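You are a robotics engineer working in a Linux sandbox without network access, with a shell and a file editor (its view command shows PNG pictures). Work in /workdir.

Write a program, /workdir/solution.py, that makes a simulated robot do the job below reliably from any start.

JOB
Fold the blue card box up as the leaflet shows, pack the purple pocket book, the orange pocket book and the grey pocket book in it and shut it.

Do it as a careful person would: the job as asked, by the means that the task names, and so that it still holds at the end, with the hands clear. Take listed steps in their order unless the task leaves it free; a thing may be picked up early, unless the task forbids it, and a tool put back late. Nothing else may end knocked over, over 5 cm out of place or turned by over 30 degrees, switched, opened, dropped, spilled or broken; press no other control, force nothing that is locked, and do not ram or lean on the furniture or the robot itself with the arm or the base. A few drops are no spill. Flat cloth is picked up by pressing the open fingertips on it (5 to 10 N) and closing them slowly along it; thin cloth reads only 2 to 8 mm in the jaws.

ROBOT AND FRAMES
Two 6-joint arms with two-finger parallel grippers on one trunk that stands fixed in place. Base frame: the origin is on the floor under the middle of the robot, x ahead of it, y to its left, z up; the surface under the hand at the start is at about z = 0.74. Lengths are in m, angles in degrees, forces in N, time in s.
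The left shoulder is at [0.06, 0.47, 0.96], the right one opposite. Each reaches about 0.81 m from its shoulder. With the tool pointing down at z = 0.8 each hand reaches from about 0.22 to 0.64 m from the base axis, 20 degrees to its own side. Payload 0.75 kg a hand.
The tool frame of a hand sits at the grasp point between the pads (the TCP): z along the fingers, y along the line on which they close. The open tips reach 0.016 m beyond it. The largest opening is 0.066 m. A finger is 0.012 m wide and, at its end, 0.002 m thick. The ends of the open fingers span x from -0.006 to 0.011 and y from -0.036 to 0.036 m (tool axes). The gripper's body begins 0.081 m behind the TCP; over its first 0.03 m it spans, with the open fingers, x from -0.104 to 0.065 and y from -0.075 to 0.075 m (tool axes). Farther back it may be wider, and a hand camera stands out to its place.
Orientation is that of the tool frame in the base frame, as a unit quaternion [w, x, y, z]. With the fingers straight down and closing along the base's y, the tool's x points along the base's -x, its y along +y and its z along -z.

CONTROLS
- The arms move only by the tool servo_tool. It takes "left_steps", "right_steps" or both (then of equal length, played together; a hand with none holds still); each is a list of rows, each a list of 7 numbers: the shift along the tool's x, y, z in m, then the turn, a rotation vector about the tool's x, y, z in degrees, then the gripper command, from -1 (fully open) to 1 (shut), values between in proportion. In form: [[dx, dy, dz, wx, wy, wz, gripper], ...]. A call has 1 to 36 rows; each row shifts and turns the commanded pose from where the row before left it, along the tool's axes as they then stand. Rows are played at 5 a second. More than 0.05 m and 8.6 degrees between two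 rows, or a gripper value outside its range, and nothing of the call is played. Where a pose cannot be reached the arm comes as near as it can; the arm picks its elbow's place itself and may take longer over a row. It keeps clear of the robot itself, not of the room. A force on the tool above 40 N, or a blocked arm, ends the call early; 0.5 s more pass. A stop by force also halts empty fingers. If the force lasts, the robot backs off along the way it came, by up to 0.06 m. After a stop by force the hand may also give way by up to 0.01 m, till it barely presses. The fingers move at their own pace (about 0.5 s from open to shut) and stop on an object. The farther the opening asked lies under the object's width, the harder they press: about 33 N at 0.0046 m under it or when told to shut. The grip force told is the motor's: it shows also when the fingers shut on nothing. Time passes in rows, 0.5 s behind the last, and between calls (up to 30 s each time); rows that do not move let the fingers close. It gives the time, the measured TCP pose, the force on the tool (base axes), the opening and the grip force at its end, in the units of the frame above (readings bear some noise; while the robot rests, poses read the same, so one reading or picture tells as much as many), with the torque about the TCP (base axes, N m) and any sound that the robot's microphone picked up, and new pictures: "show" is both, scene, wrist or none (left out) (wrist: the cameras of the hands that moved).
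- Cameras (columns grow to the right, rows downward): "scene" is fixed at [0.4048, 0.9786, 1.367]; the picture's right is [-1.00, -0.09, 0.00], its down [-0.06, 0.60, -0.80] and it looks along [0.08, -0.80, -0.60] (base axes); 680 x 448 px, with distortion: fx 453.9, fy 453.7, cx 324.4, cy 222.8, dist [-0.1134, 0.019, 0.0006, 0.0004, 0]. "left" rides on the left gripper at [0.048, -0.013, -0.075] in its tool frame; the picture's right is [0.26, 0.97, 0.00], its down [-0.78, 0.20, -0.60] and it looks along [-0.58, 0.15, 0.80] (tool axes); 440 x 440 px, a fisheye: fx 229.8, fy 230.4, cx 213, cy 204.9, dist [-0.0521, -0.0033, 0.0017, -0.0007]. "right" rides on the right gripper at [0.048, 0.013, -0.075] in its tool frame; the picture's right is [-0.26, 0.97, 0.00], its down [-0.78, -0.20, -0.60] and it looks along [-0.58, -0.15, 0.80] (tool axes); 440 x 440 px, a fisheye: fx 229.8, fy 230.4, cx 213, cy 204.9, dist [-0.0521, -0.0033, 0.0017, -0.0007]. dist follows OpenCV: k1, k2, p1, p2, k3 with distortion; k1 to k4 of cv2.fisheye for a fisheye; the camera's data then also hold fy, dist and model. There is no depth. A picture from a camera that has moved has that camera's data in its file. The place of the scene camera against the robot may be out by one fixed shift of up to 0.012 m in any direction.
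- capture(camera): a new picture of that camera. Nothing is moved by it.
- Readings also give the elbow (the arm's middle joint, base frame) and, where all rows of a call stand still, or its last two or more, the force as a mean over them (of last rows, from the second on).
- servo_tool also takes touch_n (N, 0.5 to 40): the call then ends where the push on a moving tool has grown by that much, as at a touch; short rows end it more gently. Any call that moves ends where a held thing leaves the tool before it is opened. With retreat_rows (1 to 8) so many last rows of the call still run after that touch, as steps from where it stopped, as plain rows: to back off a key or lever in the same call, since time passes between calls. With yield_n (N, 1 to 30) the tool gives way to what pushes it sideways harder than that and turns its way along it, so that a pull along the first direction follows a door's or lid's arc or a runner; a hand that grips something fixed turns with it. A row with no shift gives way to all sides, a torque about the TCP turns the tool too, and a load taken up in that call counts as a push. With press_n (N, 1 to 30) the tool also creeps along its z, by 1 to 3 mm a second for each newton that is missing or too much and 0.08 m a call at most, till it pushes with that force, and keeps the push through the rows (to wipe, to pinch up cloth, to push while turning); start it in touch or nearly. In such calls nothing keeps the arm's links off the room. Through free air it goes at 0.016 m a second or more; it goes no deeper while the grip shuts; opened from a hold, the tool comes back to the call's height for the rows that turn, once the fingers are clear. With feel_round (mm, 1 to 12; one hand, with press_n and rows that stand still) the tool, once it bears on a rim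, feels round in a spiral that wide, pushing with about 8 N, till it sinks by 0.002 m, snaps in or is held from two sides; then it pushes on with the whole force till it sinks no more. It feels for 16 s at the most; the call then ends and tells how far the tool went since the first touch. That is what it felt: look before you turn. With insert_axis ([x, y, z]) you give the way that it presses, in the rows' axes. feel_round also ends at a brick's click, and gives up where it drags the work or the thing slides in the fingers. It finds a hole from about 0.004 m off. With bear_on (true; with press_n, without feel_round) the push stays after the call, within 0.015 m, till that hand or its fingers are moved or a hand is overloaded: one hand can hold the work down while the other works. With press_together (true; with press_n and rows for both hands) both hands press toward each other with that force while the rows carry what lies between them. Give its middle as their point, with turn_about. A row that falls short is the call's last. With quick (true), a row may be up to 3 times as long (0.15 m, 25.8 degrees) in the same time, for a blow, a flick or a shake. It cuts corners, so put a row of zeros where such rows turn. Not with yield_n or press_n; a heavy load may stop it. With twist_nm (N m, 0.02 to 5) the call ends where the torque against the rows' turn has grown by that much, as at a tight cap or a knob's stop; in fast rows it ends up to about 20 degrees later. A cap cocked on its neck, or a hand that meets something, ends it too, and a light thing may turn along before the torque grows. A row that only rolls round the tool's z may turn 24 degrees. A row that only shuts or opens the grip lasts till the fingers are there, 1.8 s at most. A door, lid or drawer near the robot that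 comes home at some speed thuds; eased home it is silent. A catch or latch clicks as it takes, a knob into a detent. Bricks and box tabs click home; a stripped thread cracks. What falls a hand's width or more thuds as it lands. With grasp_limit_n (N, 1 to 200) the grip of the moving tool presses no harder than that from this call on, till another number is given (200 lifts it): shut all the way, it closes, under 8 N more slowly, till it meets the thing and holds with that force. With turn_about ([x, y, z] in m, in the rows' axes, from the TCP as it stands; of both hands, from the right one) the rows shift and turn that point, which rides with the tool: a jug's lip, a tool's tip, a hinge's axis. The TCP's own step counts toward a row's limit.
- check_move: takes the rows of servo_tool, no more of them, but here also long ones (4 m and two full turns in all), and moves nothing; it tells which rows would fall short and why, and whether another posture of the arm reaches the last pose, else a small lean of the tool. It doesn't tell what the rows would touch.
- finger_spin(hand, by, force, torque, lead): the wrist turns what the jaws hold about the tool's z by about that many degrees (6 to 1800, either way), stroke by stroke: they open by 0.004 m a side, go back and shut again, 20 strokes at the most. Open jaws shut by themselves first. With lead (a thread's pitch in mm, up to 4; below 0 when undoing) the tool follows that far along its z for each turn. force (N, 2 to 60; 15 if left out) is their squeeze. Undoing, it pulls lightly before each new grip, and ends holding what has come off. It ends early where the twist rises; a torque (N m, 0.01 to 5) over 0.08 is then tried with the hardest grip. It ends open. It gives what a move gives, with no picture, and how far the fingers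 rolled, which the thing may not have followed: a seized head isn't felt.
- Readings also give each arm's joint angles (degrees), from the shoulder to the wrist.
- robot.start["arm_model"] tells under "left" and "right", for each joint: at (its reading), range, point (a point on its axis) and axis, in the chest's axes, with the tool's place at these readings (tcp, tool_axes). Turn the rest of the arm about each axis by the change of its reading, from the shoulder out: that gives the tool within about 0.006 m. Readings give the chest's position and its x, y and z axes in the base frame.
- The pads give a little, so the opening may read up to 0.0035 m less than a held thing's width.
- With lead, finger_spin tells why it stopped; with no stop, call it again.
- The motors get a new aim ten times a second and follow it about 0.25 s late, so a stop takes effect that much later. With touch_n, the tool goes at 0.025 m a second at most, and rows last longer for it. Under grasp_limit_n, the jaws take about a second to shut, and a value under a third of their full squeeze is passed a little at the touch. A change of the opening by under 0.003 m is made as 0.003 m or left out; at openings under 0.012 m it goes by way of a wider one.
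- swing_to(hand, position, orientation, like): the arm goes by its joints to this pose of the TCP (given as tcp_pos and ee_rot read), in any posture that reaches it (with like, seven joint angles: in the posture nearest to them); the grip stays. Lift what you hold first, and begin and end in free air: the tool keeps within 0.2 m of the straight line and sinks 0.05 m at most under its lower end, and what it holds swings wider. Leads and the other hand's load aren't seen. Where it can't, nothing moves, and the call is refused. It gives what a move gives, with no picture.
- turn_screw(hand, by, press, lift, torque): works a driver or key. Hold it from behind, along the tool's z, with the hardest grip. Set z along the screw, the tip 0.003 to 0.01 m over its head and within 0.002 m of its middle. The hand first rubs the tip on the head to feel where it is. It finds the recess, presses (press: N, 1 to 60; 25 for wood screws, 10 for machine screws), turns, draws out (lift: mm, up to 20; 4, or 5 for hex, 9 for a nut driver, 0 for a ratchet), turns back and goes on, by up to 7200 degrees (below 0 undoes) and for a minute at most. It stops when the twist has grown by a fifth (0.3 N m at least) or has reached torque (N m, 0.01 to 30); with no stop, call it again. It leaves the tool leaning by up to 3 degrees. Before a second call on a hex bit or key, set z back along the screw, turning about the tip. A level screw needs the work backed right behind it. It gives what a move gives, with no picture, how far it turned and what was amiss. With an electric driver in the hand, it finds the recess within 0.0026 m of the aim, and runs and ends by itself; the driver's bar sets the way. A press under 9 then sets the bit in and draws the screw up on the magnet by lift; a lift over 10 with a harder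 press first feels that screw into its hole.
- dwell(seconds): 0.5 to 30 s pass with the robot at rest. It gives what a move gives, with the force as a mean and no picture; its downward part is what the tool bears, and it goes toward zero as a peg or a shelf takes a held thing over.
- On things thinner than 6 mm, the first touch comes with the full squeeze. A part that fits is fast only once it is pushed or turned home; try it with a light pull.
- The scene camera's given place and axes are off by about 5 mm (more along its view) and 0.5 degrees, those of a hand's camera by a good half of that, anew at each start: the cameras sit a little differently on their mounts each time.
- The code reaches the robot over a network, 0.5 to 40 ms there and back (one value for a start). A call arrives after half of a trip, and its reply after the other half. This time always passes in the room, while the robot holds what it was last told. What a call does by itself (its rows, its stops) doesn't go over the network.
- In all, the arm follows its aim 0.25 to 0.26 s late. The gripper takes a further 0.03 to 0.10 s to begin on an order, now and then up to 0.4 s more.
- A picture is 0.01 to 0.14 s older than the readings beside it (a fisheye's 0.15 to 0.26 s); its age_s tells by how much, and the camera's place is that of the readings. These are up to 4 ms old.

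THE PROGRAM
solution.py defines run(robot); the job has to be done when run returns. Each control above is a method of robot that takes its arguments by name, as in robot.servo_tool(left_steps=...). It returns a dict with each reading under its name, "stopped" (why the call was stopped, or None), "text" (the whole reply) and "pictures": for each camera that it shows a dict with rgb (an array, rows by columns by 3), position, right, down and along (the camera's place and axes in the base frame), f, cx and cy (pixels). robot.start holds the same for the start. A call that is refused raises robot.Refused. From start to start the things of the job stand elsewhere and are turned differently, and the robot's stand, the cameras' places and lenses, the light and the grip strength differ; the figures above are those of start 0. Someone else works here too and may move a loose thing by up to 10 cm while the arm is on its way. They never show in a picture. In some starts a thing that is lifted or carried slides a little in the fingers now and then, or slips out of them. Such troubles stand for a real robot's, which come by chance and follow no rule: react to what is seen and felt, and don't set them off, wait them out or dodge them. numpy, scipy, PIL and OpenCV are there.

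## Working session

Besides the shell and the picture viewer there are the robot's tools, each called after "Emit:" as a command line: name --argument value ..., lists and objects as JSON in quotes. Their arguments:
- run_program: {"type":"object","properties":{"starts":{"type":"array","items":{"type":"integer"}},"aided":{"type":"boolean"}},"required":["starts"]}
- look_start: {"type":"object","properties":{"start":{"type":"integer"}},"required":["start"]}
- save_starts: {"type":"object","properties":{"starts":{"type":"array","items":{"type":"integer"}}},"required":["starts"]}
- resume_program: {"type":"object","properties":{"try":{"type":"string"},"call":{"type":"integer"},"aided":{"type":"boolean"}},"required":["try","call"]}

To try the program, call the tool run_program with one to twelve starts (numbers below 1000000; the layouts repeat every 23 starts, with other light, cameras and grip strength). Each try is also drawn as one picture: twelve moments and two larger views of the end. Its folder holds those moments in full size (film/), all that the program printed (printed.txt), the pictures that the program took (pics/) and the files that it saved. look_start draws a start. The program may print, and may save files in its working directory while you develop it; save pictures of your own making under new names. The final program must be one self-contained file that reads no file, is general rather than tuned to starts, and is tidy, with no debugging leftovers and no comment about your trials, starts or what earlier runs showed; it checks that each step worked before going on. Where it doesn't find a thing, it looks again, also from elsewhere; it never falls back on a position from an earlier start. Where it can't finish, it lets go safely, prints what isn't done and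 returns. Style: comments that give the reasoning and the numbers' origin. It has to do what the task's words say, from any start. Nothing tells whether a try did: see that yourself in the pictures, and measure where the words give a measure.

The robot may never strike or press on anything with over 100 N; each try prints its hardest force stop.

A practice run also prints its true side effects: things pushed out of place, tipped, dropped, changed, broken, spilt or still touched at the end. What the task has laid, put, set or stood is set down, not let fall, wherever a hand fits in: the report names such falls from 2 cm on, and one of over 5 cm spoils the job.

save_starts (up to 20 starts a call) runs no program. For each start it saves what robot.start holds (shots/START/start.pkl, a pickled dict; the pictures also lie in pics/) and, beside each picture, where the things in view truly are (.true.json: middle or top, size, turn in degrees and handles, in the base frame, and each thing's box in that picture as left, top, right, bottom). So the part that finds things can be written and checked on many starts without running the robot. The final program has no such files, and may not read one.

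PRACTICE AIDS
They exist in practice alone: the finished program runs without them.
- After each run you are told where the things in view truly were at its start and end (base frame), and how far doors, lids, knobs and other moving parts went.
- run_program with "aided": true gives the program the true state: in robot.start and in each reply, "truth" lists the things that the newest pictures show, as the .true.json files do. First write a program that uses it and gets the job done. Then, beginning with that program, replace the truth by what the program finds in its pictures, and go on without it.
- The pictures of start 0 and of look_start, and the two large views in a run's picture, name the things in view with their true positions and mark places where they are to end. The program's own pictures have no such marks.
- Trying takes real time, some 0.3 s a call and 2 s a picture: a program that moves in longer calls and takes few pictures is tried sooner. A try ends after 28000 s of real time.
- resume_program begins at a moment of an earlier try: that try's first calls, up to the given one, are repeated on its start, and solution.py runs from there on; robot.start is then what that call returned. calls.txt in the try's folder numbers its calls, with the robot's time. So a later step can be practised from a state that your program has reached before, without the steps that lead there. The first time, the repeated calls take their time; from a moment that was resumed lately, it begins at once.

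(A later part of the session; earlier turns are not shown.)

```bash
cd /workdir && cat src/60_bench.py src/35_box.py
```

```text
# --------------------------------------------------------------------------------------- looking

# Pictures aimed at these places overlap, and cover all of the table that the arms reach.
SCAN_PLACES = np.array([(350, -130), (580, -130), (580, -380), (350, -380),
                        (350, 20), (550, 100), (580, 370), (350, 300)])
# Angles of the back wall, lid and flap: shut, ajar, and three ways in which the lid springs open.
LID_STATES = ((88, 92, 86), (86, 78, 90), (50, 50, 45), (32, 40, 55), (30, 0, 55))


class Bench:
    """Both arms and all that is known of the scene."""

    def __init__(self, robot):
        self.link = Link(robot)
        self.left, self.right = Arm(self.link, "left"), Arm(self.link, "right")
        self.box = Box(None)  # flat, at a place that is yet to be found
        self.table = None
        self.books = {}       # books on the table, in the base frame
        self.aboard = {}      # books on the box, in the box frame
        self.locked = False   # whether the front wall's tabs are home

    def use(self, arm):
        """Clear the other arm out of this one's way."""
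        # Where both hands are at the box, the left one is on top and has to leave first.
        if arm is self.right or apart(self.left.here(), self.right.here())[0] < 300:
            self.left.park()
        if arm is self.left:
            self.right.park()
        return arm

    def nearer_arm(self, y):
        return self.right if y < 0 else self.left

    @staticmethod
    def survey(arm, place):
        """Look at the flat blank from several postures, and calibrate the arm on its known outline."""
        middle = apply(place, (0, 25, 0))
        heading = rot_z(atan2(*(middle - arm.shoulder)[1::-1]))
        views, tips = [], []
        # The tool's lean sideways and towards the shoulder, its spin and its distance.
        for side, lean, spin, distance in ((0, 0, 0, 200), (0, -30, 0, 190), (35, 0, -60, 160), (0, 15, -85, 130),
                                           (-35, 0, 0, 160), (-20, -15, 85, 150), (0, 15, 60, 130), (0, 0, 0, 100)):
            # A blank that is out of reach is looked at from farther back and more aslant.
            for far in np.linspace(0, 1, 21):
                R = heading @ rot((side * (1 - 0.7 * far), lean - (55 + lean) * far, 0)) @ rot_z(spin) @ DOWN
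                T = tool_at(middle, R, vec(-10 + 50 * far, 0, distance + 280 * far))
                if arm.ease([T]) > 4:
                    arm.travel(T, 50)
                    camera = arm.look()
                    _, rough = match_blank(camera, place[:2, 3], vec(110, 110), yaw_of(place) + np.arange(-12, 13, 2))
                    seen, information, agreeing = fit_blank(camera, rough)
                    # A fifth of the outline's 600 points is enough to fix the camera's pose.
                    if agreeing > 120:
                        views.append((camera, seen, information))
                        tips += find_tips(camera, arm.mount)
                    break
        if len(views) < 4:
            return None, []
        place, misfit = calibrate(arm, views, tips, place)
        say(arm.name, len(views), len(tips), round(misfit, 1), arm.offsets, arm.mount[:3, 3])
        # Views that disagree mean that the blank was moved in between.
        return place if misfit < 4 else None, [camera for camera, _, _ in views]

    def find_blank(self, by_hand):
        """Seek the blank with the scene camera or the hands' cameras, and calibrate both arms on it.

        Returns the close pictures, or None if it was not there or moved meanwhile."""
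        if by_hand:
            overviews = [camera for camera, _ in self.scan((0, 0))]
        else:
            self.use(self.left).park()
            overviews = [Camera(self.link.call("capture", camera="scene")["pictures"]["scene"])]
        matches = [match_blank(camera, vec(430, 50), vec(250, 550), np.arange(0, 360, 4)) for camera in overviews]
        _, place = max(matches, key=lambda match: match[0])
        arms, places, cameras = (self.left, self.right), [], []
        for arm in arms:
            place, views = self.survey(self.use(arm), place)
            if place is None:
                return None
            places.append(place)
            cameras += [(arm, camera) for camera in views]
        # No view shows how an arm is turned about its shoulder; but both arms have seen the same blank.
        levers = [np.radians(np.cross(Z, T[:3, 3] - arm.shoulder))[:2] for arm, T in zip(arms, places)]
        turns = np.linalg.solve(np.column_stack([levers[0], -levers[1]]), (places[1] - places[0])[:2, 3])
        say("turns", turns, yaw_of(places[0]) + turns[0] - yaw_of(places[1]) - turns[1])
        # The shoulders' readings are good to about a degree; much more means that the blank was moved.
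        if np.abs(turns).max() > 3:
            return None
        for arm, turn in zip(arms, turns):
            arm.offsets[0] += arm.sign * turn
        self.box = Box(about(self.left.shoulder, rot_z(turns[0])) @ places[0])
        return [camera.placed(arm.forward(camera.joints + arm.offsets) @ arm.mount) for arm, camera in cameras]

    def find_things(self):
        """Find the blank and the books, and map the table."""
        cameras = self.find_blank(by_hand=False) or self.find_blank(by_hand=True) or self.find_blank(by_hand=False)
        if not cameras:
            raise Failed("the flat blank is not to be seen")
        cameras += self.find_books(PACKING_ORDER)
        self.table = Table(cameras, self.box.place, self.books.values())

    def scan(self, shift):
        """Pictures of all the table that is in reach, each with the place at which it was aimed."""
        views = []
        for x, y in SCAN_PLACES + shift:
            arm = self.use(self.nearer_arm(y))
            T = arm.view_pose(vec(x, y, TABLE), 300, Y)
            if T is not None:
                arm.go(T, max(200, self.headroom()), WIDE)
                views.append((arm.look(), on_table(x, y, 0)))
        return views

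    def find_books(self, colours):
        """Scan the table, if need be anew from elsewhere, and look closely at the likeliest places of each book."""
        cameras, missing = [], list(colours)
        for shift in ((0, 0), (60, 90), (-60, -90)):
            views = self.scan(shift)
            cameras += [camera for camera, _ in views]
            for colour in missing[:]:
                guesses = [find_book(camera, colour, place, (170, 280)) for camera, place in views]
                guesses.sort(key=lambda guess: -guess[1])
                sightings = (self.inspect(self.nearer_arm(book[1, 3]), colour, book) for book, _ in guesses[:4])
                book = next((book for book in sightings if book is not None), None)
                if book is not None:
                    self.note(colour, book)
                    missing.remove(colour)
            if not missing:
                return cameras
        raise Failed("the %s book is nowhere to be seen" % missing[0])

    def inspect(self, arm, colour, book):
        """Look down on a place; the book's pose if it lies thereabouts.

        If it is not just there, a wider view proposes another place, which a close one has to confirm."""
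        for close in (True, False, True):
            T = arm.view_pose(book[:3, 3], max(170 if close else 270, self.headroom() + 45), book[:3, 0])
            if T is not None:
                self.use(arm).go(T, self.headroom(), WIDE)
                arm.follow([(T, WIDE)])
                found, score = find_book(arm.look(), colour, book, 30 if close else 130)
                self.check_book(colour, found, score)
                if not close:
                    book = found
                elif score > BOOK_SEEN:
                    return found
        return None

    def note(self, colour, book):
        """Remember where a book lies: on the table, or on the box and so moving with it."""
        self.books.pop(colour, None)
        self.aboard.pop(colour, None)
        book = on_table(*book[:2, 3], yaw_of(book))
        local = inverse(self.box.place) @ book
        if abs(local[0, 3]) < 105 and -60 < local[1, 3] < 230:
            self.aboard[colour] = up(CARD) @ local
        else:
            self.books[colour] = book

    def whereabouts(self, colour):
        return self.box.place @ self.aboard[colour] if colour in self.aboard else self.books[colour]

    def headroom(self):
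        """A height over the table at which the fingertips clear the box."""
        return max(100, np.vstack(self.box.corners())[:, 2].max() + 30)

    def see(self, loose=None, focus=(0, 30, 0)):
        """Look at the box and update its place, and the angles of the creases for which `loose` lists some to try."""
        arm, loose, guesses = self.use(self.left), loose or {}, [{}]
        if self.box.angles["back wall"] > 0:
            # Once raised, the lid may be shut, ajar or sprung open to any degree, and it keeps creeping.
            loose = {"back wall": np.arange(8, 91, 4), "lid": np.arange(0, 97, 4), "lid flap": np.arange(22, 100, 8)}
            guesses += [dict(zip(loose, state)) for state in LID_STATES]
        for attempt in range(3):
            across = arm.here()[:3, 1] if attempt == 0 else self.box.place[:3, 2 - attempt]
            T = arm.view_pose(apply(self.box.place, focus), self.headroom() + 110 + 40 * attempt, across)
            if T is None:
                continue
            arm.go(T, self.headroom(), WIDE)
            arm.follow([(T, WIDE)])
            camera = arm.look()
            # The wider search is for a box that was pushed aside.
            for reach, turn in ((30, 4), (150, 90)):
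                matches = [match_box(camera, self.box.folded(guess), loose, reach, turn) for guess in guesses]
                box, agreement = max(matches, key=lambda match: match[1])
                if agreement <= 0.85:
                    self.check_box(box, agreement, 0)
                # Blurred and cut edges leave up to a tenth of the blue unexplained even in a true match.
                if agreement > 0.85:
                    box, agreeing = fit_box(camera, box, loose)
                    self.check_box(box, agreement, agreeing)
                    if agreeing > 50:
                        self.box = box
                        return camera
        raise Failed("the box does not look as it should")

    def approach(self, T, opening, arm=None):
        """Come down from above to a pose in the box frame."""
        arm, T = arm or self.left, self.box.place @ T
        arm.go(T, self.headroom(), opening)
        arm.move(T, opening, speed=20, within=1.0)

    def play(self, stops, push=(0, 0, 0), arm=None, **options):
        """Arm.follow for poses and a push in the box frame."""
        place = self.box.place
        (arm or self.left).follow([(place @ T, opening) for T, opening in stops], push=place[:3, :3] @ push, **options)

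    def fingertips(self, side=0):
        """Where the left hand's fingertips are in the box frame: their middle, or the one on a side."""
        return apply(inverse(self.box.place) @ self.left.pose(), TIP + Y * side * self.left.gap() / 2)

    def let_go(self, arm):
        """Open a little, so as not to spread the card round the fingers, draw them out and rise."""
        here = arm.here()
        if apply(here, TIP)[2] < TABLE + self.headroom() - 5:
            arm.follow([(here, np.clip(arm.gap() + 12, 20, WIDE) if arm.gap() > 0.8 else None)], rest=1)
            arm.follow([(arm.raised(here @ up(-40), 0), None)], speed=20)
            arm.rise(self.headroom())

    @staticmethod
    def put_down(arm):
        """If the jaws still hold a book, lower it until something bears it."""
        if arm.holds_book():
            here = arm.here()
            with suppress(Stopped):
                arm.follow([(up(TABLE + 5 - apply(here, TIP)[2]) @ here, None)], speed=4, touch_n=12)

    def get_clear(self):
        """Let go of everything and lift both hands."""
        for arm in (self.left, self.right):
            self.put_down(arm)
            # A hand that is caught on the card may be stopped again on its way out.
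            for _ in range(3):
                with suppress(Stopped):
                    self.let_go(arm)
            arm.learn_lag()

    def attempt(self, step, *arguments):
        """Do a step; if the robot cuts it short, get clear and return None."""
        try:
            return step(*arguments)
        except Stopped as stop:
            say(stop)
            self.get_clear()
            return None

    def wait(self, seconds):
        self.link.call("dwell", seconds=seconds)


# ------------------------------------------------------------------------------- the box's model

def mirrored(half):
    return half + [(-x, y) for x, y in half[::-1]]


# Each panel of the flat blank: the panel it hangs on, the way out from its crease, the crease's
# distance from the box's middle, and its outline. All were measured in hand camera pictures.
PANELS = {
    "base": (None, None, 0, mirrored([(106.5, -64), (106.5, 64)])),
    "front wall": ("base", -Y, 64, mirrored([(106.2, -112.1), (106.2, -64)])),
    "wall top": ("front wall", -Y, 112.1, mirrored([(104.2, -118.9), (106.2, -112.1)])),
    "inner wall": ("wall top", -Y, 118.9, mirrored([(101, -165.3), (104.2, -118.9)])),
    "back wall": ("base", Y, 64, mirrored([(106.2, 64), (106.2, 112.1)])),
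    "lid": ("back wall", Y, 112.1, mirrored([(102.2, 112.1), (102.2, 230)])),
    "lid flap": ("lid", Y, 230, mirrored([(96.3, 230), (86.3, 269.1)])),
}
for hand, sign in (("left", -1), ("right", 1)):
    for part, parent, outward, crease, outline in (
            ("side", "base", sign * X, 106.5, [(106.5, -60.8), (154.8, -60.8), (154.8, 60.8), (106.5, 60.8)]),
            ("front ear", hand + " side", -Y, 60.8,
             [(109.8, -120.7), (143.5, -120.7), (153, -100), (153, -60.8), (109.8, -60.8)]),
            ("back ear", hand + " side", Y, 60.8,
             [(110, 60.8), (152.8, 60.8), (152.8, 95.3), (143.2, 116), (110, 116)]),
            ("lid wing", "lid", sign * X, 102, [(102, 117.5), (115, 122.4), (126.7, 134.7), (137.2, 151.8),
                                                (142, 164.5), (142, 207.8), (102, 222.8)])):
        PANELS[hand + " " + part] = (parent, outward, crease, [(sign * x, y) for x, y in outline[::sign]])
SIDES = ("left side", "right side")
WALL_MIDDLE = -60.7    # y of the middle of the double front wall, once it is rolled


def depth(name):
    """From a panel's crease to its far edge."""
    _, outward, crease, outline = PANELS[name]
    return (np.array(outline) @ outward[:2]).max() - crease


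class Box:
    """Where the box lies and how far each crease is folded. All methods work in the box frame."""

    def __init__(self, place, angles=None):
        self.place = place
        self.angles = {**dict.fromkeys(PANELS, 0.0), **(angles or {})}

    def folded(self, angles):
        """A copy with some creases at other angles."""
        return Box(self.place, {**self.angles, **angles})

    def frame(self, name):
        """Takes a panel's points from the flat blank to where they now are."""
        parent, outward, crease, _ = PANELS[name]
        if parent is None:
            return np.eye(4)
        fold = rot(vec(outward[1], -outward[0], 0) * self.angles[name])
        return self.frame(parent) @ about(outward * crease + Z * CARD / 2, fold)

    def crease(self, name):
        """A frame on a crease: x out along the unfolded panel, z out of the card's inner face.

        On a wing it lies opposite the straight part of the wing's edge."""
        parent, outward, crease, _ = PANELS[name]
        R = np.column_stack([outward, np.cross(Z, outward), Z])
        return self.frame(parent) @ pose(R, outward * crease + Z * CARD / 2 + Y * 186 * name.endswith("wing"))

    def edge(self, name):
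        """A point on a panel's far edge."""
        _, outward, crease, _ = PANELS[name]
        return apply(self.frame(name), outward * (crease + depth(name)) + Z * CARD / 2)

    def lid_angle(self):
        """0 with the lid flat on the table, 180 with the box shut."""
        return self.angles["back wall"] + self.angles["lid"]

    def corners(self):
        """For each panel, the corners of both its faces."""
        return [apply(self.frame(name), [(x, y, z) for z in (0, CARD) for x, y in panel[3]])
                for name, panel in PANELS.items()]

    def rim(self):
        """Points along all the panels' edges."""
        return np.vstack([apply(self.frame(name), RIMS[name][0, ::4]) for name in PANELS] + self.corners())
```

```bash
cd /workdir && cat src/40_blank.py src/75_pack.py src/90_run.py
```

```text
# --------------------------------------------------------------------------------- the flat blank

# The box frame has its origin on the table under the middle of the base, x along the base's long
# side and y towards the lid. The outline (right half) was measured in hand camera pictures.
CARD = 3.0    # the card's thickness
HALF_OUTLINE = [(0, -165.3), (42, -165.3), (43, -168.2), (75, -168.2), (76, -165.3), (101, -165.3),
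                (104.2, -119), (106.2, -112), (106.2, -64), (109.8, -64), (109.8, -120.7),
                (143.5, -120.7), (153, -100), (153, -61), (154.8, -61), (154.8, 61), (152.8, 61),
                (152.8, 95.3), (143.2, 116), (110, 116), (110, 64), (106.2, 64), (106.2, 112),
                (102.2, 112), (102.2, 117.5), (115, 122.4), (126.7, 134.7), (137.2, 151.8),
                (142, 164.5), (142, 207.8), (102.2, 222.8), (102.2, 230), (96.3, 230), (86.3, 269.1),
                (0, 269.1)]
OUTLINE = np.array(HALF_OUTLINE + [(-x, y) for x, y in HALF_OUTLINE[-2:0:-1]], float)
SLOTS = [np.array([(x, -60), (x, -55.3), (x + 36, -55.3), (x + 36, -60)]) for x in (41, -77)]


def edge_samples(polygon, spacing=3.0):
    """Points along the longer edges of an anticlockwise polygon, with their outward normals."""
    points, normals = [], []
    for a, b in zip(polygon, np.roll(polygon, -1, 0)):
        length = np.linalg.norm(b - a)
        if length >= 12:
            t = (b - a) / length
            for s in np.arange(3, length - 2.9, spacing):
                points.append([*(a + t * s), CARD])
                normals.append([t[1], -t[0], 0])
    return np.array(points), np.array(normals)


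BLANK_EDGE, BLANK_NORMAL = (np.vstack(part) for part in zip(*map(edge_samples, [OUTLINE] + SLOTS)))


def match_blank(camera, centre, reach, yaws):
    """The place of the flat blank that best explains a picture's blue and wood, and its score."""
    step, half = 5.0, 300.0
    low, high = centre - reach - half, centre + reach + half
    blue = blueness(camera.plan_view(on_table(0, 0, 0), low, high + 1, step))
    evidence = (blue > 0.12).astype(np.float32) - (blue < -0.15)
    size = int(2 * half / step) + 1
    best = (-np.inf, None)
    for yaw in yaws:
        mask = np.zeros((size, size), np.uint8)
        corners = (OUTLINE @ rot_z(yaw)[:2, :2].T + half) / step
        cv2.fillPoly(mask, [np.round(corners * 16).astype(np.int32)], 1, shift=4)
        template = 2.0 * mask - cv2.dilate(mask, np.ones((9, 9)))
        score = cv2.matchTemplate(evidence, template.astype(np.float32), cv2.TM_CCORR)
        row, column = np.unravel_index(np.argmax(score), score.shape)
        if score[row, column] / mask.sum() > best[0]:
            best = (score[row, column] / mask.sum(), on_table(*(low + half + step * vec(column, row)), yaw))
    return best


def nudged(T, x):
    """A pose shifted by x[:3] and turned about its own origin by x[3:], both in outer axes."""
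    return pose(rot(x[3:6]) @ T[:3, :3], T[:3, 3] + x[:3])


def card_edge(camera, points, normals, radius):
    """Search the picture across some edge points for the steepest step from blue card to wood.

    Returns their pixels, their normals in the picture, the step's offset and whether one is there."""
    pixels = camera.project(points)
    tangent = camera.project(points + np.cross(Z, normals)) - pixels
    normal = tangent[:, ::-1] * [1, -1] / (np.linalg.norm(tangent, axis=1)[:, None] + 1e-9)
    normal *= np.sign(((camera.project(points + normals) - pixels) * normal).sum(1))[:, None]
    s, index = np.arange(-radius - 2, radius + 2.01, 0.5), np.arange(len(points))
    line = pixels[:, None] + normal[:, None] * s[None, :, None]
    c = camera.sample(camera.rgb[..., 2] - camera.rgb[..., 0], line)
    b = camera.sample(camera.rgb.sum(-1) + 20, line) + 1e-3
    fall = c[:, 2:-6] - c[:, 6:-2]
    fits = (c[:, :-8] > 0.1 * b[:, :-8]) & (c[:, 8:] < -0.12 * b[:, 8:]) & (b[:, 8:] > 100)
    k = np.argmax(fall * fits * (1 - 0.3 * np.abs(s[4:-4]) / radius), 1)
    found = fits[index, k] & (k > 0) & (k < fall.shape[1] - 1) & (fall[index, k] > 20)
    k = np.clip(k, 1, fall.shape[1] - 2)
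    before, peak, after = fall[index, k - 1], fall[index, k], fall[index, k + 1]
    between = np.clip(0.5 * (before - after) / np.minimum(before - 2 * peak + after, -1e-6), -1, 1)
    return pixels, normal, s[4:-4][k] + 0.5 * between, found


def fit_blank(camera, place):
    """Fit the camera's pose in the box frame to the flat blank's outline.

    Returns the pose, its information matrix and the number of edge points that agree with it."""
    T = inverse(place) @ camera.pose
    for radius in (20, 12, 6, 4, 3, 3):
        pixels, normal, offset, found = card_edge(camera.placed(T), BLANK_EDGE, BLANK_NORMAL, radius)
        J = np.column_stack([((camera.project(BLANK_EDGE, nudged(T, d)) - pixels) * normal).sum(1) / 0.01
                             for d in 0.01 * np.eye(6)])
        damping = np.diag([0.003] * 3 + [0.02] * 3) * radius
        x = np.zeros(6)
        for n in range(8):
            weight = found / (1 + ((offset - J @ x) / max(0.4, 0.6 * radius / (2 + n))) ** 2)
            x = np.linalg.solve(J.T @ (J * weight[:, None]) + damping, J.T @ (weight * offset))
        T = nudged(T, x)
    return T, J.T @ (J * weight[:, None]), int((found & (np.abs(offset - J @ x) < 0.7)).sum())


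def tip_corners(opening):
    return np.array([TIP_CORNER * (1, side, 1) + (0, side * opening / 2, 0) for side in (-1, 1)])


def find_tips(camera, mount):
    """The topmost pixels of the two fingertips, where they stand against the blue card."""
    blurred = cv2.GaussianBlur(camera.raw, (0, 0), 0.8)
    found = []
    for corner in tip_corners(camera.opening):
        x0, y0 = (camera.project(corner, mount) - (25, 35)).astype(int)
        patch = cv2.resize(blurred[y0:y0 + 70, x0:x0 + 50], None, fx=4, fy=4, interpolation=cv2.INTER_CUBIC)
        if blueness(patch[:20]).min() < 0.05:
            continue
        contrast = patch[..., 2] - patch[..., 0]
        finger = contrast < (np.percentile(contrast[:40], 50) + np.percentile(contrast, 2)) / 2
        _, labels = cv2.connectedComponents(finger.astype(np.uint8))
        touching = labels[-1][labels[-1] > 0]
        if len(touching):
            rows, columns = np.nonzero(labels == np.bincount(touching).argmax())
            top = vec(columns[rows <= rows.min() + 1].mean(), rows.min())
            if 8 < top[0] < 192 and top[1] > 20:
                found.append((corner, (top + 0.5) / 4 - 0.5 + (x0, y0)))
    return found


def calibrate(arm, views, tips, box):
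    """Find the joint offsets, camera mount and blank's place that best explain all views of it.

    Returns that place, and how far the worst of the views puts the blank from it."""
    # However many edge points it has, no view is trusted to better than 0.2 mm and 0.05 degrees.
    whiten = [np.linalg.cholesky(np.linalg.inv(np.linalg.inv(info) + np.diag([0.04] * 3 + [0.0025] * 3))).T
              for _, _, info in views]

    def unpack(x):
        mount = pose(arm.given_mount[:3, :3] @ rot(x[9:12]), arm.given_mount[:3, 3] + x[6:9])
        return x[:6], mount, on_table(*(box[:2, 3] + x[12:14]), yaw_of(box) + x[14])

    def residuals(x):
        offsets, mount, place = unpack(x)
        # The errors to be expected, from the robot's description.
        out = [x / vec(1, 1, 1, 4, 4, 4, 4, 4, 4, 0.4, 0.4, 0.4, 100, 100, 20)]
        for (camera, seen, _), W in zip(views, whiten):
            T = inverse(place) @ arm.forward(camera.joints + offsets) @ mount
            out.append(W @ np.r_[T[:3, 3] - seen[:3, 3], turn_of(T[:3, :3] @ seen[:3, :3].T)])
        out += [(views[0][0].project(corner, mount) - pixel) / 0.6 for corner, pixel in tips]
        return np.concatenate(out)

    x = gauss_newton(residuals, np.zeros(15))
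    arm.offsets, arm.mount, place = unpack(x)
    return place, max(apart(place, arm.forward(camera.joints + arm.offsets) @ arm.mount @ inverse(seen))[0]
                      for camera, seen, _ in views)


# -------------------------------------------------------------------------- packing and shutting

SPRUNG = {"back wall": 50, "lid": 50}    # where the lid springs back to, if nothing holds it


class Packer(Folder):
    """Putting the books in and shutting the lid."""

    @staticmethod
    def across(way, point, lean=0):
        """The pose with the fingertips at a point and the jaws across the box, leaning sideways."""
        return tool_at(point, rot_y(lean) @ axes(-Z, way * X))

    def spread(self):
        """Open the jaws between the two outer books, which slides them apart for the third."""
        self.use(self.left)
        way = self.reach(lambda w: [self.across(w, (0, 8, height)) for height in (80, 8)])
        self.approach(self.across(way, (0, 8, 26)), 26)
        self.play([(self.across(way, (0, 8, 9)), None)], speed=6)
        self.play([(self.across(way, (0, 8, 9)), opening) for opening in range(31, 60, 4)], rest=2)
        self.left.rise(self.headroom())

    def close_up(self, side):
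        """Push an outer book back against the middle one, so that the lid's wing finds room beside it.

        The shut fingers are a wedge of 44 degrees; leaning by half of that, they slide down along the wall."""
        def path(way):
            return [self.across(way, (side * x, 8, z), -23 * side)
                    for x, z in ((92, 62), (94, 30), (100, 26), (100, 13), (91, 13), (95, 30))]

        self.use(self.left)
        above, *down = path(self.reach(path))
        self.approach(above, 0)
        self.play([(T, 0) for T in (*down, above)], speed=5)

    def pack(self):
        """Lay the books side by side. The fingers widen upwards, so 56 mm is as far out as they go."""
        points = (*WAY_IN, 90 * X, -90 * X)
        self.reach(lambda w: [self.across(w, point + 45 * Z) for point in points], suits=self.leaves_room)
        for colour, x in zip(PACKING_ORDER, (-55, 55, 0)):
            if x == 0:
                self.attempt(self.spread)
            self.bring(colour, self.box.place @ pose(p=(x, 8, CARD)), True)
            self.see()
        for side in (1, -1):
            self.attempt(self.close_up, side)
        self.see()

    @staticmethod
    def at_lid(way, rear, lean, opening):
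        """A stop of the left hand with its rear fingertip at `rear`, leaning forward by `lean`.

        It works close to the holding hand, or it would turn the box, and so it leans away from that hand."""
        R = rot_x(lean) @ rot_y(-15) @ axes(-Z, way * Y)
        return tool_at(rear + 68 * X, R, TIP + way * vec(5, opening / 2, 0)), opening

    def lifting(self, way, angle, back=0):
        """The pose that holds the flap by its faces while the back wall and lid stand at an angle."""
        lean = np.interp(angle, (35, 70), (0, 20))
        box = self.box.folded({"back wall": angle, "lid": 0, "lid flap": 90 + lean - angle})
        return self.at_lid(way, apply(box.frame("lid flap"), (0, 249, 0)) + back * Y, lean, CARD)[0]

    def pushing(self, way, angle, back=0, opening=WIDE):
        """The stop at which the rear finger pushes the lid, 24 mm from its end, to an angle with the table."""
        wall = min(0.89 * angle, 88)
        end = self.box.folded({"back wall": wall, "lid": angle - wall}).edge("lid")
        steep = max(angle, 90)
        return self.at_lid(way, end + rot_x(steep) @ vec(0, -24, -CARD / 2) + back * Y, 0, opening)

    def tucking(self, way, wall, angle, flap, wider=0):
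        """The stop at which the fingertips straddle the flap's crease.

        Towards the end the flap slides down along the front fingertip, which stays above the front wall."""
        box = self.box.folded({"back wall": wall, "lid": angle - wall, "lid flap": flap})
        # The flap's crease is at y = 230 on the blank; on a square flap the fingertips are 34.7 mm apart.
        down = np.interp(angle, (164, 170), (25, 14))
        rear = apply(box.frame("lid"), (0, 230 - np.sqrt(34.7 ** 2 - down ** 2), 0))
        front = apply(box.frame("lid flap"), (0, 230 + down, 0))
        return self.at_lid(way, rear, atan2(*(rear - front)[:0:-1]), min(WIDE, np.linalg.norm(rear - front) + wider))

    def lift_lid(self, way):
        """Lift the lid by its flap, until the back wall stays up far enough for a finger to get behind."""
        self.approach(up(26) @ self.lifting(way, 0, 12), 50)
        self.play([(self.lifting(way, 0, 12), None)], speed=8)
        self.play([(self.lifting(way, 0, 12 * u), 14 + 36 * u) for u in np.linspace(1, 0, 8)])
        self.play([(self.lifting(way, 0), 0)], rest=3, grasp_limit_n=200)
        self.rep("grip")
        if not self.left.holds_card():
            raise Stopped("the jaws missed the flap")
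        self.box.angles["back wall"] = 30
        self.play([(self.lifting(way, angle), None) for angle in np.linspace(0, 70, 15)], speed=7)
        self.rep("lift")
        self.wait(4)
        self.play([(self.lifting(way, angle), None) for angle in np.linspace(70, 32, 6)], speed=12)
        self.play([(self.lifting(way, 32), WIDE)], rest=2)
        self.play([self.pushing(way, 30, 14)], speed=15)
        self.rep("behind")

    def swing_lid(self, way, start, flap):
        """Push the lid up and over with one finger, and bend its flap square with the other."""
        self.box.angles.update(SPRUNG)
        rising = [self.pushing(way, angle) for angle in np.linspace(start, 138, 24)]
        self.play(rising, -2 * Y, speed=7, grasp_limit_n=200)
        self.rep("push")
        # The front finger has to get onto the flap's face; on its edge the lid would jam between the jaws.
        self.play([self.tucking(way, 88, 138, flap, 20)], -2 * Y, turn_speed=3)
        closing = [self.tucking(way, 88, 138, flap, wider) for wider in (12, 8, 4, 0)]
        self.play([(T, opening + 3) for T, opening in closing], -2 * Y)
        self.rep("over")
        # Pushed at its flap, the lid draws back until the wings catch on the back ears.
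        for wall, angle, bend, force in ((88, 147, flap + 8, -1), (87, 149, 68, 2), (84, 151, 82, 5)):
            self.play([self.tucking(way, wall, angle, bend)], force * Y - Z, speed=4, turn_speed=3)
            self.rep("tuck %d" % angle)

    def lower_lid(self, way, stop, push):
        """Go to a stop with the rear fingertip on the lid, which must not be forced if something is in its way."""
        self.play([stop], push, speed=3, turn_speed=3)
        if self.fingertips(way)[2] > apply(stop[0], TIP + Y * way * stop[1] / 2)[2] + 8:
            raise Stopped("the lid is stuck")

    def tuck(self, way, start):
        """Guide the flap down inside the front wall, from an angle of the lid on."""
        # Bent this far, the flap's edge passes 8 mm inside the wall, if the front finger's lag is made up.
        lag = 0
        for wall, angle, bend in ((84, 152, 96), (84, 154, 105), (84, 156, 105), (84.5, 160, 104), (85, 162, 103),
                                  (85, 164, 101), (85.5, 167, 98), (86, 170, 95)):
            if angle >= start:
                T, opening = self.tucking(way, wall, angle, bend)
                self.lower_lid(way, (pose(p=lag * Y) @ T, opening), 6 * Y - 2 * Z)
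                lag = np.clip(lag + 0.7 * (apply(T, TIP - Y * way * opening / 2) - self.fingertips(-way))[1], -3, 7)
                self.rep("tuck %d %.1f" % (angle, lag))
        self.lower_lid(way, self.pushing(way, 170, 3, 48), -4 * Z)

    def close_lid(self):
        """Bring the lid down from wherever it stands. Returns whether it went all the way."""
        angle, flap = self.box.lid_angle(), min(self.box.angles["lid flap"] - 13, 45)
        start = min(range(30, 121, 2), key=lambda a: abs(64 + 166 * cos(a) - self.box.edge("lid")[1]))
        flat, ajar = angle < 15, angle > 150

        def first(way):
            if ajar:
                return self.tucking(way, 86, min(angle, 164) - 2, 90, 20)
            return (self.lifting(way, 0, 12), 50) if flat else self.pushing(way, start, 25)

        def poses(way):
            return [up(60) @ first(way)[0], first(way)[0], self.lifting(way, 70), self.pushing(way, 90)[0],
                    self.tucking(way, 88, 138, flap)[0], self.tucking(way, 85, 164, 96)[0]]

        # Only on the front wall's end is the holding finger out of the way of both wing and flap.
        # It lies so flat that its tip stays off the wall's top, into which it would dig.
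        way = self.hold(poses, leaning_in((106, -62, 50.5), 72, 17, (-15, 0, 15)))
        if flat:
            self.lift_lid(way)
        else:
            self.approach(*first(way))
        if not ajar:
            self.swing_lid(way, start, flap)
        self.tuck(way, min(angle, 164) - 4)
        here = self.right.here()
        self.right.follow([(up(3) @ here, None), (up(5) @ here @ up(-70), None)], speed=10)
        self.rep("free")
        for angle in (174, 177, 180.5):
            self.lower_lid(way, self.pushing(way, angle, 3, 48), -5 * Z)
        self.rep("home")
        self.wait(5)
        # The shut lid is level with the front wall's top, at 51 mm.
        home = self.fingertips()[2] < 57
        self.play([(up(10) @ self.pushing(way, 180, 3, 48)[0], None)], speed=3)
        self.left.rise(self.headroom())
        self.rep("up")
        return home

    def shut(self):
        """Close the lid until it stays down. It has no catch: the springy flap holds it against the front wall."""
        for _ in range(4):
            home = self.attempt(self.close_lid)
            # A lid that is ajar shows only from the side.
            self.see(focus=(-170, 0, 0))
            if home and self.box.lid_angle() > 172:
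                return
        raise Failed("the lid does not stay shut")


# --------------------------------------------------------------------------------------- the job

STEPS = (("find the blank and the books", Packer.find_things),
         ("fold up the sides", Packer.fold_sides),
         ("turn in the ears", Packer.fold_ears),
         ("roll and lock the front wall", Packer.lock_front),
         ("pack the books", Packer.pack),
         ("fold the lid's wings and flap", Packer.fold_lid_edges),
         ("shut the lid", Packer.shut))


def run(robot):
    packer = Packer(robot)
    for n, (_, step) in enumerate(STEPS):
        try:
            step(packer)
        except (Failed, robot.Refused) as reason:
            print("Gave up: %s. Not done: %s." % (reason, ", ".join(what for what, _ in STEPS[n:])))
            break
    for step in (packer.get_clear, packer.left.park, packer.right.park):
        with suppress(Failed, robot.Refused):
            step()
```

```bash
cd /workdir && cat src/50_survey.py; grep -n "def view_pose" -A28 src/20_arm.py
```

```text
# ----------------------------------------------------------------------- the box as it is folded

# Points along the rim of each panel's inner face, and points 1 mm farther along the rim.
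RIMS = {name: np.array([points, points + np.cross(Z, normals)])
        for name, panel in PANELS.items() for points, normals in [edge_samples(np.array(panel[3]), 4.0)]}


def faces(box, eye, move):
    """For each panel, what takes its inner face to the face turned to the eye; cut edges are not blue."""
    frames = {name: move @ box.frame(name) for name in PANELS}
    return {name: T if apply(inverse(T), eye)[2] > 0 else T @ up(-CARD) for name, T in frames.items()}


def cast(points, eye):
    """Where points appear on the table's plane, z = 0, when seen from `eye`."""
    return eye + (points - eye) * (eye[2] / np.maximum(eye[2] - points[..., 2:], 0.2 * eye[2]))


def silhouette(box, eye, low, size, step, move=np.eye(4)):
    """The box's outline on the table's plane as a mask."""
    mask = np.zeros((size, size), np.uint8)
    for name, T in faces(box, eye, move).items():
        cells = (cast(apply(T, [(x, y, CARD) for x, y in PANELS[name][3]]), eye)[:, :2] - low) / step
        cv2.fillConvexPoly(mask, cv2.convexHull(np.round(cells * 16).astype(np.int32)), 1, shift=4)
    return mask


def match_box(camera, box, loose, reach, turn):
    """The place, and the angles of the `loose` creases, whose outline best covers the blue.

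    Also returns the share of the blue that this explains."""
    step, half = 2.5, 340.0
    low, size, margin = vec(-half, 50 - half), int(2 * half / step), int(reach / step)

    def evidence(margin):
        view = camera.plan_view(box.place, low - margin * step, low + (size + margin - 0.5) * step, step)
        masks = colour_masks(camera.tint(view))
        return masks["card"].astype(np.float32) - masks["wood"], apply(inverse(box.place), camera.pose[:3, 3])

    for _ in range(2 if loose else 1):
        (blue, eye), best = evidence(margin), (-np.inf, None)
        for yaw in np.arange(-turn, turn + 1, 2):
            turned = about(50 * Y, rot_z(yaw))
            mask = silhouette(box, eye, low, size, step, turned)
            score = cv2.matchTemplate(blue, mask.astype(np.float32), cv2.TM_CCORR)
            row, column = np.unravel_index(np.argmax(score), score.shape)
            if score[row, column] > best[0]:
                best = (score[row, column], pose(p=vec(column - margin, row - margin, 0) * step) @ turned)
        box = Box(box.place @ best[1], box.angles)
        (blue, eye), margin, turn = evidence(0), 6, 2
        for name, angles in loose.items():
            # Of angles that look alike, the one nearest to what is expected wins.
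            cost = cv2.contourArea(hull(PANELS[name][3])) / 2500
            box = max((box.folded({name: a}) for a in angles), key=lambda other: (
                (blue * silhouette(other, eye, low, size, step)).sum()
                - cost * abs(other.angles[name] - box.angles[name])))
    mask = silhouette(box, eye, low, size, step)
    near = cv2.dilate(mask, np.ones((21, 21))) > 0
    wrong = ((blue < 0) & (mask > 0)).sum() + ((blue > 0) & near & (mask == 0)).sum()
    return box, 1 - (wrong + 50) / (((blue > 0) & near).sum() + 50)


def fit_box(camera, box, loose):
    """Refine the place and the folded creases on the box's outline against the table.

    Also returns the number of edge points that agree with the result."""
    names = [name for name in PANELS if box.angles[name] or name in loose]
    # How far the rough match may be out: about two of its steps.
    doubt = vec(5, 5, 2, *(8 if name in loose else 2 for name in names))
    camera = camera.placed(inverse(box.place) @ camera.pose)
    eye, low = camera.pose[:3, 3], vec(-400, -350)

    def model(x):
        return box.folded({name: box.angles[name] + a for name, a in zip(names, x[3:])}), pose(rot_z(x[2]), (*x[:2], 0))

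    def rims(x):
        other, move = model(x)
        return cast(np.concatenate([apply(T, RIMS[name]) for name, T in faces(other, eye, move).items()], 1), eye)

    x = np.zeros(len(doubt))
    for radius in (7, 5, 3, 2.5):
        (other, move), (points, ahead) = model(x), rims(x)
        normals = np.cross(ahead - points, Z)
        normals /= np.linalg.norm(normals, axis=1)[:, None] + 1e-9
        mask = silhouette(other, eye, low, 1600, 0.5, move)
        out, back = (camera.sample(mask, ((points + d * normals)[:, :2] - low) / 0.5).astype(int) for d in (0.8, -0.8))
        outer, outwards = out != back, normals * (back - out)[:, None]
        pixels, normal, offset, found = card_edge(camera, points[outer], outwards[outer], radius)
        J = np.column_stack([((camera.project(rims(x + d)[0][outer]) - pixels) * normal).sum(1) / 0.05
                             for d in 0.05 * np.eye(len(x))])
        change = np.zeros(len(x))
        for n in range(8):
            # Neighbouring points err alike, so each counts as a measurement to no better than 1 px.
            weight = found / (1 + ((offset - J @ change) / max(0.6, radius / (1 + n))) ** 2)
            change = np.linalg.solve(J.T @ (J * weight[:, None]) + np.diag(doubt ** -2.0),
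                                     J.T @ (weight * offset) - x / doubt ** 2)
        x += change
    other, move = model(x)
    angles = {**box.angles, **{name: other.angles[name] for name in loose}}
    return Box(box.place @ move, angles), int((found & (np.abs(offset - J @ change) < 1)).sum())


def find_cut_edge(camera, box, name, angles):
    """The angle of a panel that stands over other card, where only its upper cut edge shows: a thin
    brown line on the blue. None if there is no such line."""
    red = cv2.GaussianBlur(camera.rgb[..., 0] / camera.wood[0], (0, 0), 1.2)
    lines = cv2.morphologyEx(red, cv2.MORPH_TOPHAT, np.ones((9, 9)))

    def strength(angle):
        points = apply(box.folded({name: angle}).frame(name), RIMS[name][0] - Z * CARD / 2)
        points = points[points[:, 2] > 0.8 * points[:, 2].max()]
        return np.sqrt(camera.sample(lines, camera.project(apply(box.place, points)))).mean()

    best = max(angles, key=strength)
    return best if strength(best) > 0.19 else None


# ------------------------------------------------------------------------------------- the table

def hull(points):
    return cv2.convexHull(np.asarray(points, np.float32)[:, :2].copy())


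def inside(polygon, points):
    """How far the outermost of some points lies inside a polygon."""
    return min(cv2.pointPolygonTest(polygon, (float(p[0]), float(p[1])), True) for p in points)


class Table:
    """A map of where the table is bare."""
    STEP, LOW, HIGH = 3.0, vec(100, -700), vec(900, 900)

    def __init__(self, cameras, blank, books):
        bare = seen = 0
        cells = np.stack(np.meshgrid(*(np.arange(a, b, self.STEP) for a, b in zip(self.LOW, self.HIGH))), -1)
        for camera in cameras:
            tint = camera.tint(camera.plan_view(on_table(0, 0, 0), self.LOW, self.HIGH, self.STEP))
            masks, eye = colour_masks(tint), camera.pose[:3, 3]
            steep = np.linalg.norm(cells - eye[:2], axis=-1) < 1.3 * (eye[2] - TABLE)
            # Dark planks look orange. Wooden things differ from the table only in being lighter or darker.
            shade = np.clip(tint[..., 2] * 80 + 128, 0, 255).astype(np.uint8)
            odd = ~(masks["wood"] | masks["orange"]) | (cv2.absdiff(shade, cv2.medianBlur(shade, 21)) > 16)
            # Seams and knots in the wood are too thin to fill much of a 15 mm square.
            odd = cv2.blur(odd.astype(np.float32), (5, 5)) > 0.35
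            valid = steep & (cv2.dilate(masks["none"].astype(np.uint8), np.ones((5, 5))) == 0)
            bare, seen = bare + (valid & ~odd), seen + valid
        _, things, sizes, _ = cv2.connectedComponentsWithStats((bare <= 0.5 * seen).astype(np.uint8))
        # Specks of under 30 cells are half the size of the smallest block.
        self.lay_out((things == 0) | (sizes[things, cv2.CC_STAT_AREA] < 30), blank, books)

    def lay_out(self, free, blank, books):
        """Mark where the table is `free` but for the job's own things, the `air` beside it, and its `firm` part."""
        self.free = free.astype(np.uint8)
        outline = apply(blank, np.c_[OUTLINE, np.zeros(len(OUTLINE))])
        lying = [outline] + [apply(book, BOOK_CORNERS) for book in books]
        for thing in lying:
            self.paint(self.free, thing, 1, 21)
        # The box may hang over the table's edges towards the robot and its left arm.
        self.air, corners = np.zeros_like(self.free), np.vstack(lying)[:, :2]
        self.paint(self.air, np.vstack([outline + (x, y, 0) for x in (0, -300) for y in (0, 300)]), 1, 21)
        self.paint(self.air, np.vstack([corners + shift for shift in ((0, 0), (-300, 0), (-300, -300))]), 1, 0)
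        _, parts = cv2.connectedComponents(cv2.erode(self.free, np.ones((21, 21))))
        column, row = ((blank[:2, 3] - self.LOW) / self.STEP).astype(int)
        top = parts == parts[row, column]
        whole_top = cv2.morphologyEx(np.pad(top, 50).astype(np.uint8), cv2.MORPH_CLOSE, np.ones((45, 45)))
        self.air[whole_top[50:-50, 50:-50] > 0] = 0
        # A wooden floor can pass for the table, so only the part among the things on it is trusted to bear a press.
        cells = np.argwhere(top)[:, ::-1] * self.STEP + self.LOW
        among = ((cells > corners.min(0) + 15) & (cells < corners.max(0) - 15)).all(1)
        self.firm = hull(np.vstack([corners, cells[among]]))

    def paint(self, image, points, value, margin):
        polygon = ((hull(points) - self.LOW) / self.STEP).astype(np.int32)
        cv2.fillConvexPoly(image, polygon, value)
        cv2.polylines(image, [polygon], True, value, int(2 * margin / self.STEP) + 1)

    def room(self, free, things=()):
        """A function that tells how far the nearest of some points is inside `free` and outside the things."""
        free = free.copy()
        for corners in things:
            self.paint(free, corners, 0, 0)
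        inner, outer = (cv2.distanceTransform(mask, cv2.DIST_L2, 5) for mask in (free, 1 - free))
        distance = np.clip(inner - outer, -99, 99) * self.STEP

        def room_at(points):
            cells = (points[:, :2] - self.LOW) / self.STEP
            return map_coordinates(distance, cells.T[::-1], order=0, mode="nearest").min()
        return room_at


293:    def view_pose(self, target, distance, across):
294-        """The most upright pose that puts a point in the picture's clear part, beyond the fingers.
295-
296-        The jaws lie along `across`; None if there is no such pose."""
297-        tangent = unit(np.cross(target - self.shoulder, Z))
298-        for lean in range(0, 51, 10):
299-            options = [tool_at(target, rot(tangent * lean) @ axes(-Z, way * np.asarray(across)), vec(8, 0, distance))
300-                       for way in (1, -1)]
301-            options = [T for T in options if self.ease([T]) > 5]
302-            if options:
303-                return min(options, key=lambda T: np.abs(self.joints(T) - self.aim).max())
304-        return None
305-
306-    def go(self, goal, height, opening=None):
307-        """Rise to a height over the table, unless the goal is near, and swing to above the goal."""
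308-        here = self.here()
309-        if apart(here, goal)[1] > 12 or np.linalg.norm((apply(here, TIP) - apply(goal, TIP))[:2]) > 12:
310-            self.rise(height)
311-            self.travel(self.raised(goal, height), opening)
312-
313-    def park(self):
314-        """High in front of its own shoulder the arm is out of the other's way."""
315-        self.go(tool_at((280, self.shoulder[1], TABLE + 280), DOWN), 200)
316-
317-    def look(self):
318-        """A picture from the hand's camera, placed where the calibration puts it."""
319-        # The picture is up to 0.26 s old, so the arm first comes fully to rest.
320-        reply = self.link.call("servo_tool", show="wrist", **{self.name + "_steps": [[0.0] * 6 + [self.grip()]]})
321-        camera = Camera(reply["pictures"][self.name])
```

```bash
cd /workdir && ls runs | tail -20; grep -n "left lid wing\|MARK\|mark" runs/097*start80/out.txt | cut -c1-230 | head -70
```

```text
094_start77
094_start78
094_start79
094_start81
095_start5
095_start8
096_start72
096_start80
096_start82
096_start83
096_start84
096_start85
096_start86
096_start87
096_start88
096_start89
096_start90
096_start91
097_start80
097_start83
189:#909 left lid wing -1.7 o=65.5 O=61.9 tips [-26.1   1.4   1.2] [31.2  1.9 22.7] open 61.2 7.8 F [ 6.  9. 25.] LS=91.3 LFE=89.6 LBE=88.4 RBE=87.2 WT=93.2 IW=85.9 LW=37.8 RW=0.5 | box [0.329, 0.27, 0.742] -117 tilt 0
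190:#910 left lid wing top 45 d=26 O=52.0 tips [-20.7   1.5   2.2] [ 6.5  1.2 28.8] open 38.1 0.0 F [ 5.  7. 16.] LS=91.3 LFE=89.6 LBE=88.4 RBE=87.2 WT=93.2 IW=85.9 LW=25 RW=0.5 | box [0.329, 0.27, 0.742] -117 tilt 0
194:#934 left lid wing -1.7 o=63.7 O=60.3 tips [-21.7   0.1   1.1] [29.7  0.5 20.3] open 54.9 0.2 F [ 6.  4. 22.] LS=91.3 LFE=89.6 LBE=88.4 RBE=87.2 WT=93.2 IW=85.9 LW=65.6 RW=0.5 | box [0.328, 0.267, 0.742] -118 tilt 0
198:#957 left lid wing -1.7 o=65.1 O=61.5 tips [-24.9   0.1   1.3] [27.8  0.8 21. ] open 56.3 0.1 F [ 6.  4. 23.] LS=91.3 LFE=89.6 LBE=88.4 RBE=87.2 WT=93.2 IW=85.9 LW=59.5 RW=0.5 | box [0.325, 0.265, 0.742] -119 tilt 0
202:#975 left lid wing -2.9 o=64.0 O=60.6 tips [-23.1   1.1   1.4] [28.3  1.2 20.7] open 54.9 0.0 F [ 5.  4. 24.] LS=91.3 LFE=89.6 LBE=88.4 RBE=87.2 WT=93.2 IW=85.9 LW=61.9 RW=0.5 | box [0.321, 0.262, 0.742] -120 tilt 0
206:#992 left lid wing -2.9 o=64.0 O=60.6 tips [-23.3   0.1   1.2] [27.8  0.6 20.4] open 54.6 0.0 F [ 5.  6. 24.] LS=91.3 LFE=89.6 LBE=88.3 RBE=87.2 WT=93.2 IW=85.9 LW=70.4 RW=0.5 | box [0.32, 0.261, 0.742] -121 tilt 0
210:#1009 left lid wing -2.9 o=62.3 O=59.1 tips [-20.9  -0.    1.6] [31.1  0.8 21.2] open 55.6 0.0 F [ 6.  6. 24.] LS=91.3 LFE=89.6 LBE=88.3 RBE=87.2 WT=93.2 IW=85.9 LW=67.9 RW=0.5 | box [0.317, 0.26, 0.742] -122 tilt 0
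214:#1027 left lid wing -2.6 o=63.7 O=60.3 tips [-23.3  -0.4   1.2] [28.1  0.3 20.5] open 54.9 0.1 F [ 5.  3. 24.] LS=91.3 LFE=89.6 LBE=88.3 RBE=87.2 WT=93.3 IW=85.9 LW=71.4 RW=0.5 | box [0.315, 0.259, 0.742] -122 tilt 0
218:#1044 left lid wing -2.9 o=63.7 O=60.3 tips [-23.2   0.    1.4] [28.6  0.7 20.8] open 55.3 0.1 F [ 5.  4. 24.] LS=91.3 LFE=89.6 LBE=88.3 RBE=87.2 WT=93.3 IW=85.9 LW=72.6 RW=0.5 | box [0.312, 0.258, 0.742] -123 tilt 0
220:#1061 left lid wing top 45 d=27 O=17.0 tips [-23.1   1.8   2. ] [-3.   1.7 22. ] open 28.3 0.1 F [ 5.  7. 23.] LS=91.3 LFE=89.6 LBE=88.3 RBE=87.2 WT=93.3 IW=85.9 LW=114.4 RW=0.5 | box [0.312, 0.258, 0.742] -123 tilt 0
223:#1081 left lid wing top 35 d=46 O=36.2 tips [-45.    0.8   2.1] [-5.3  1.  29.5] open 48.3 0.0 F [ 4.  3. 20.] LS=91.3 RS=89.6 LFE=89.6 LBE=88.3 RBE=87.2 IW=85.9 LW=110.3 RW=0.5 | box [0.312, 0.257, 0.742] -123 tilt 0
```

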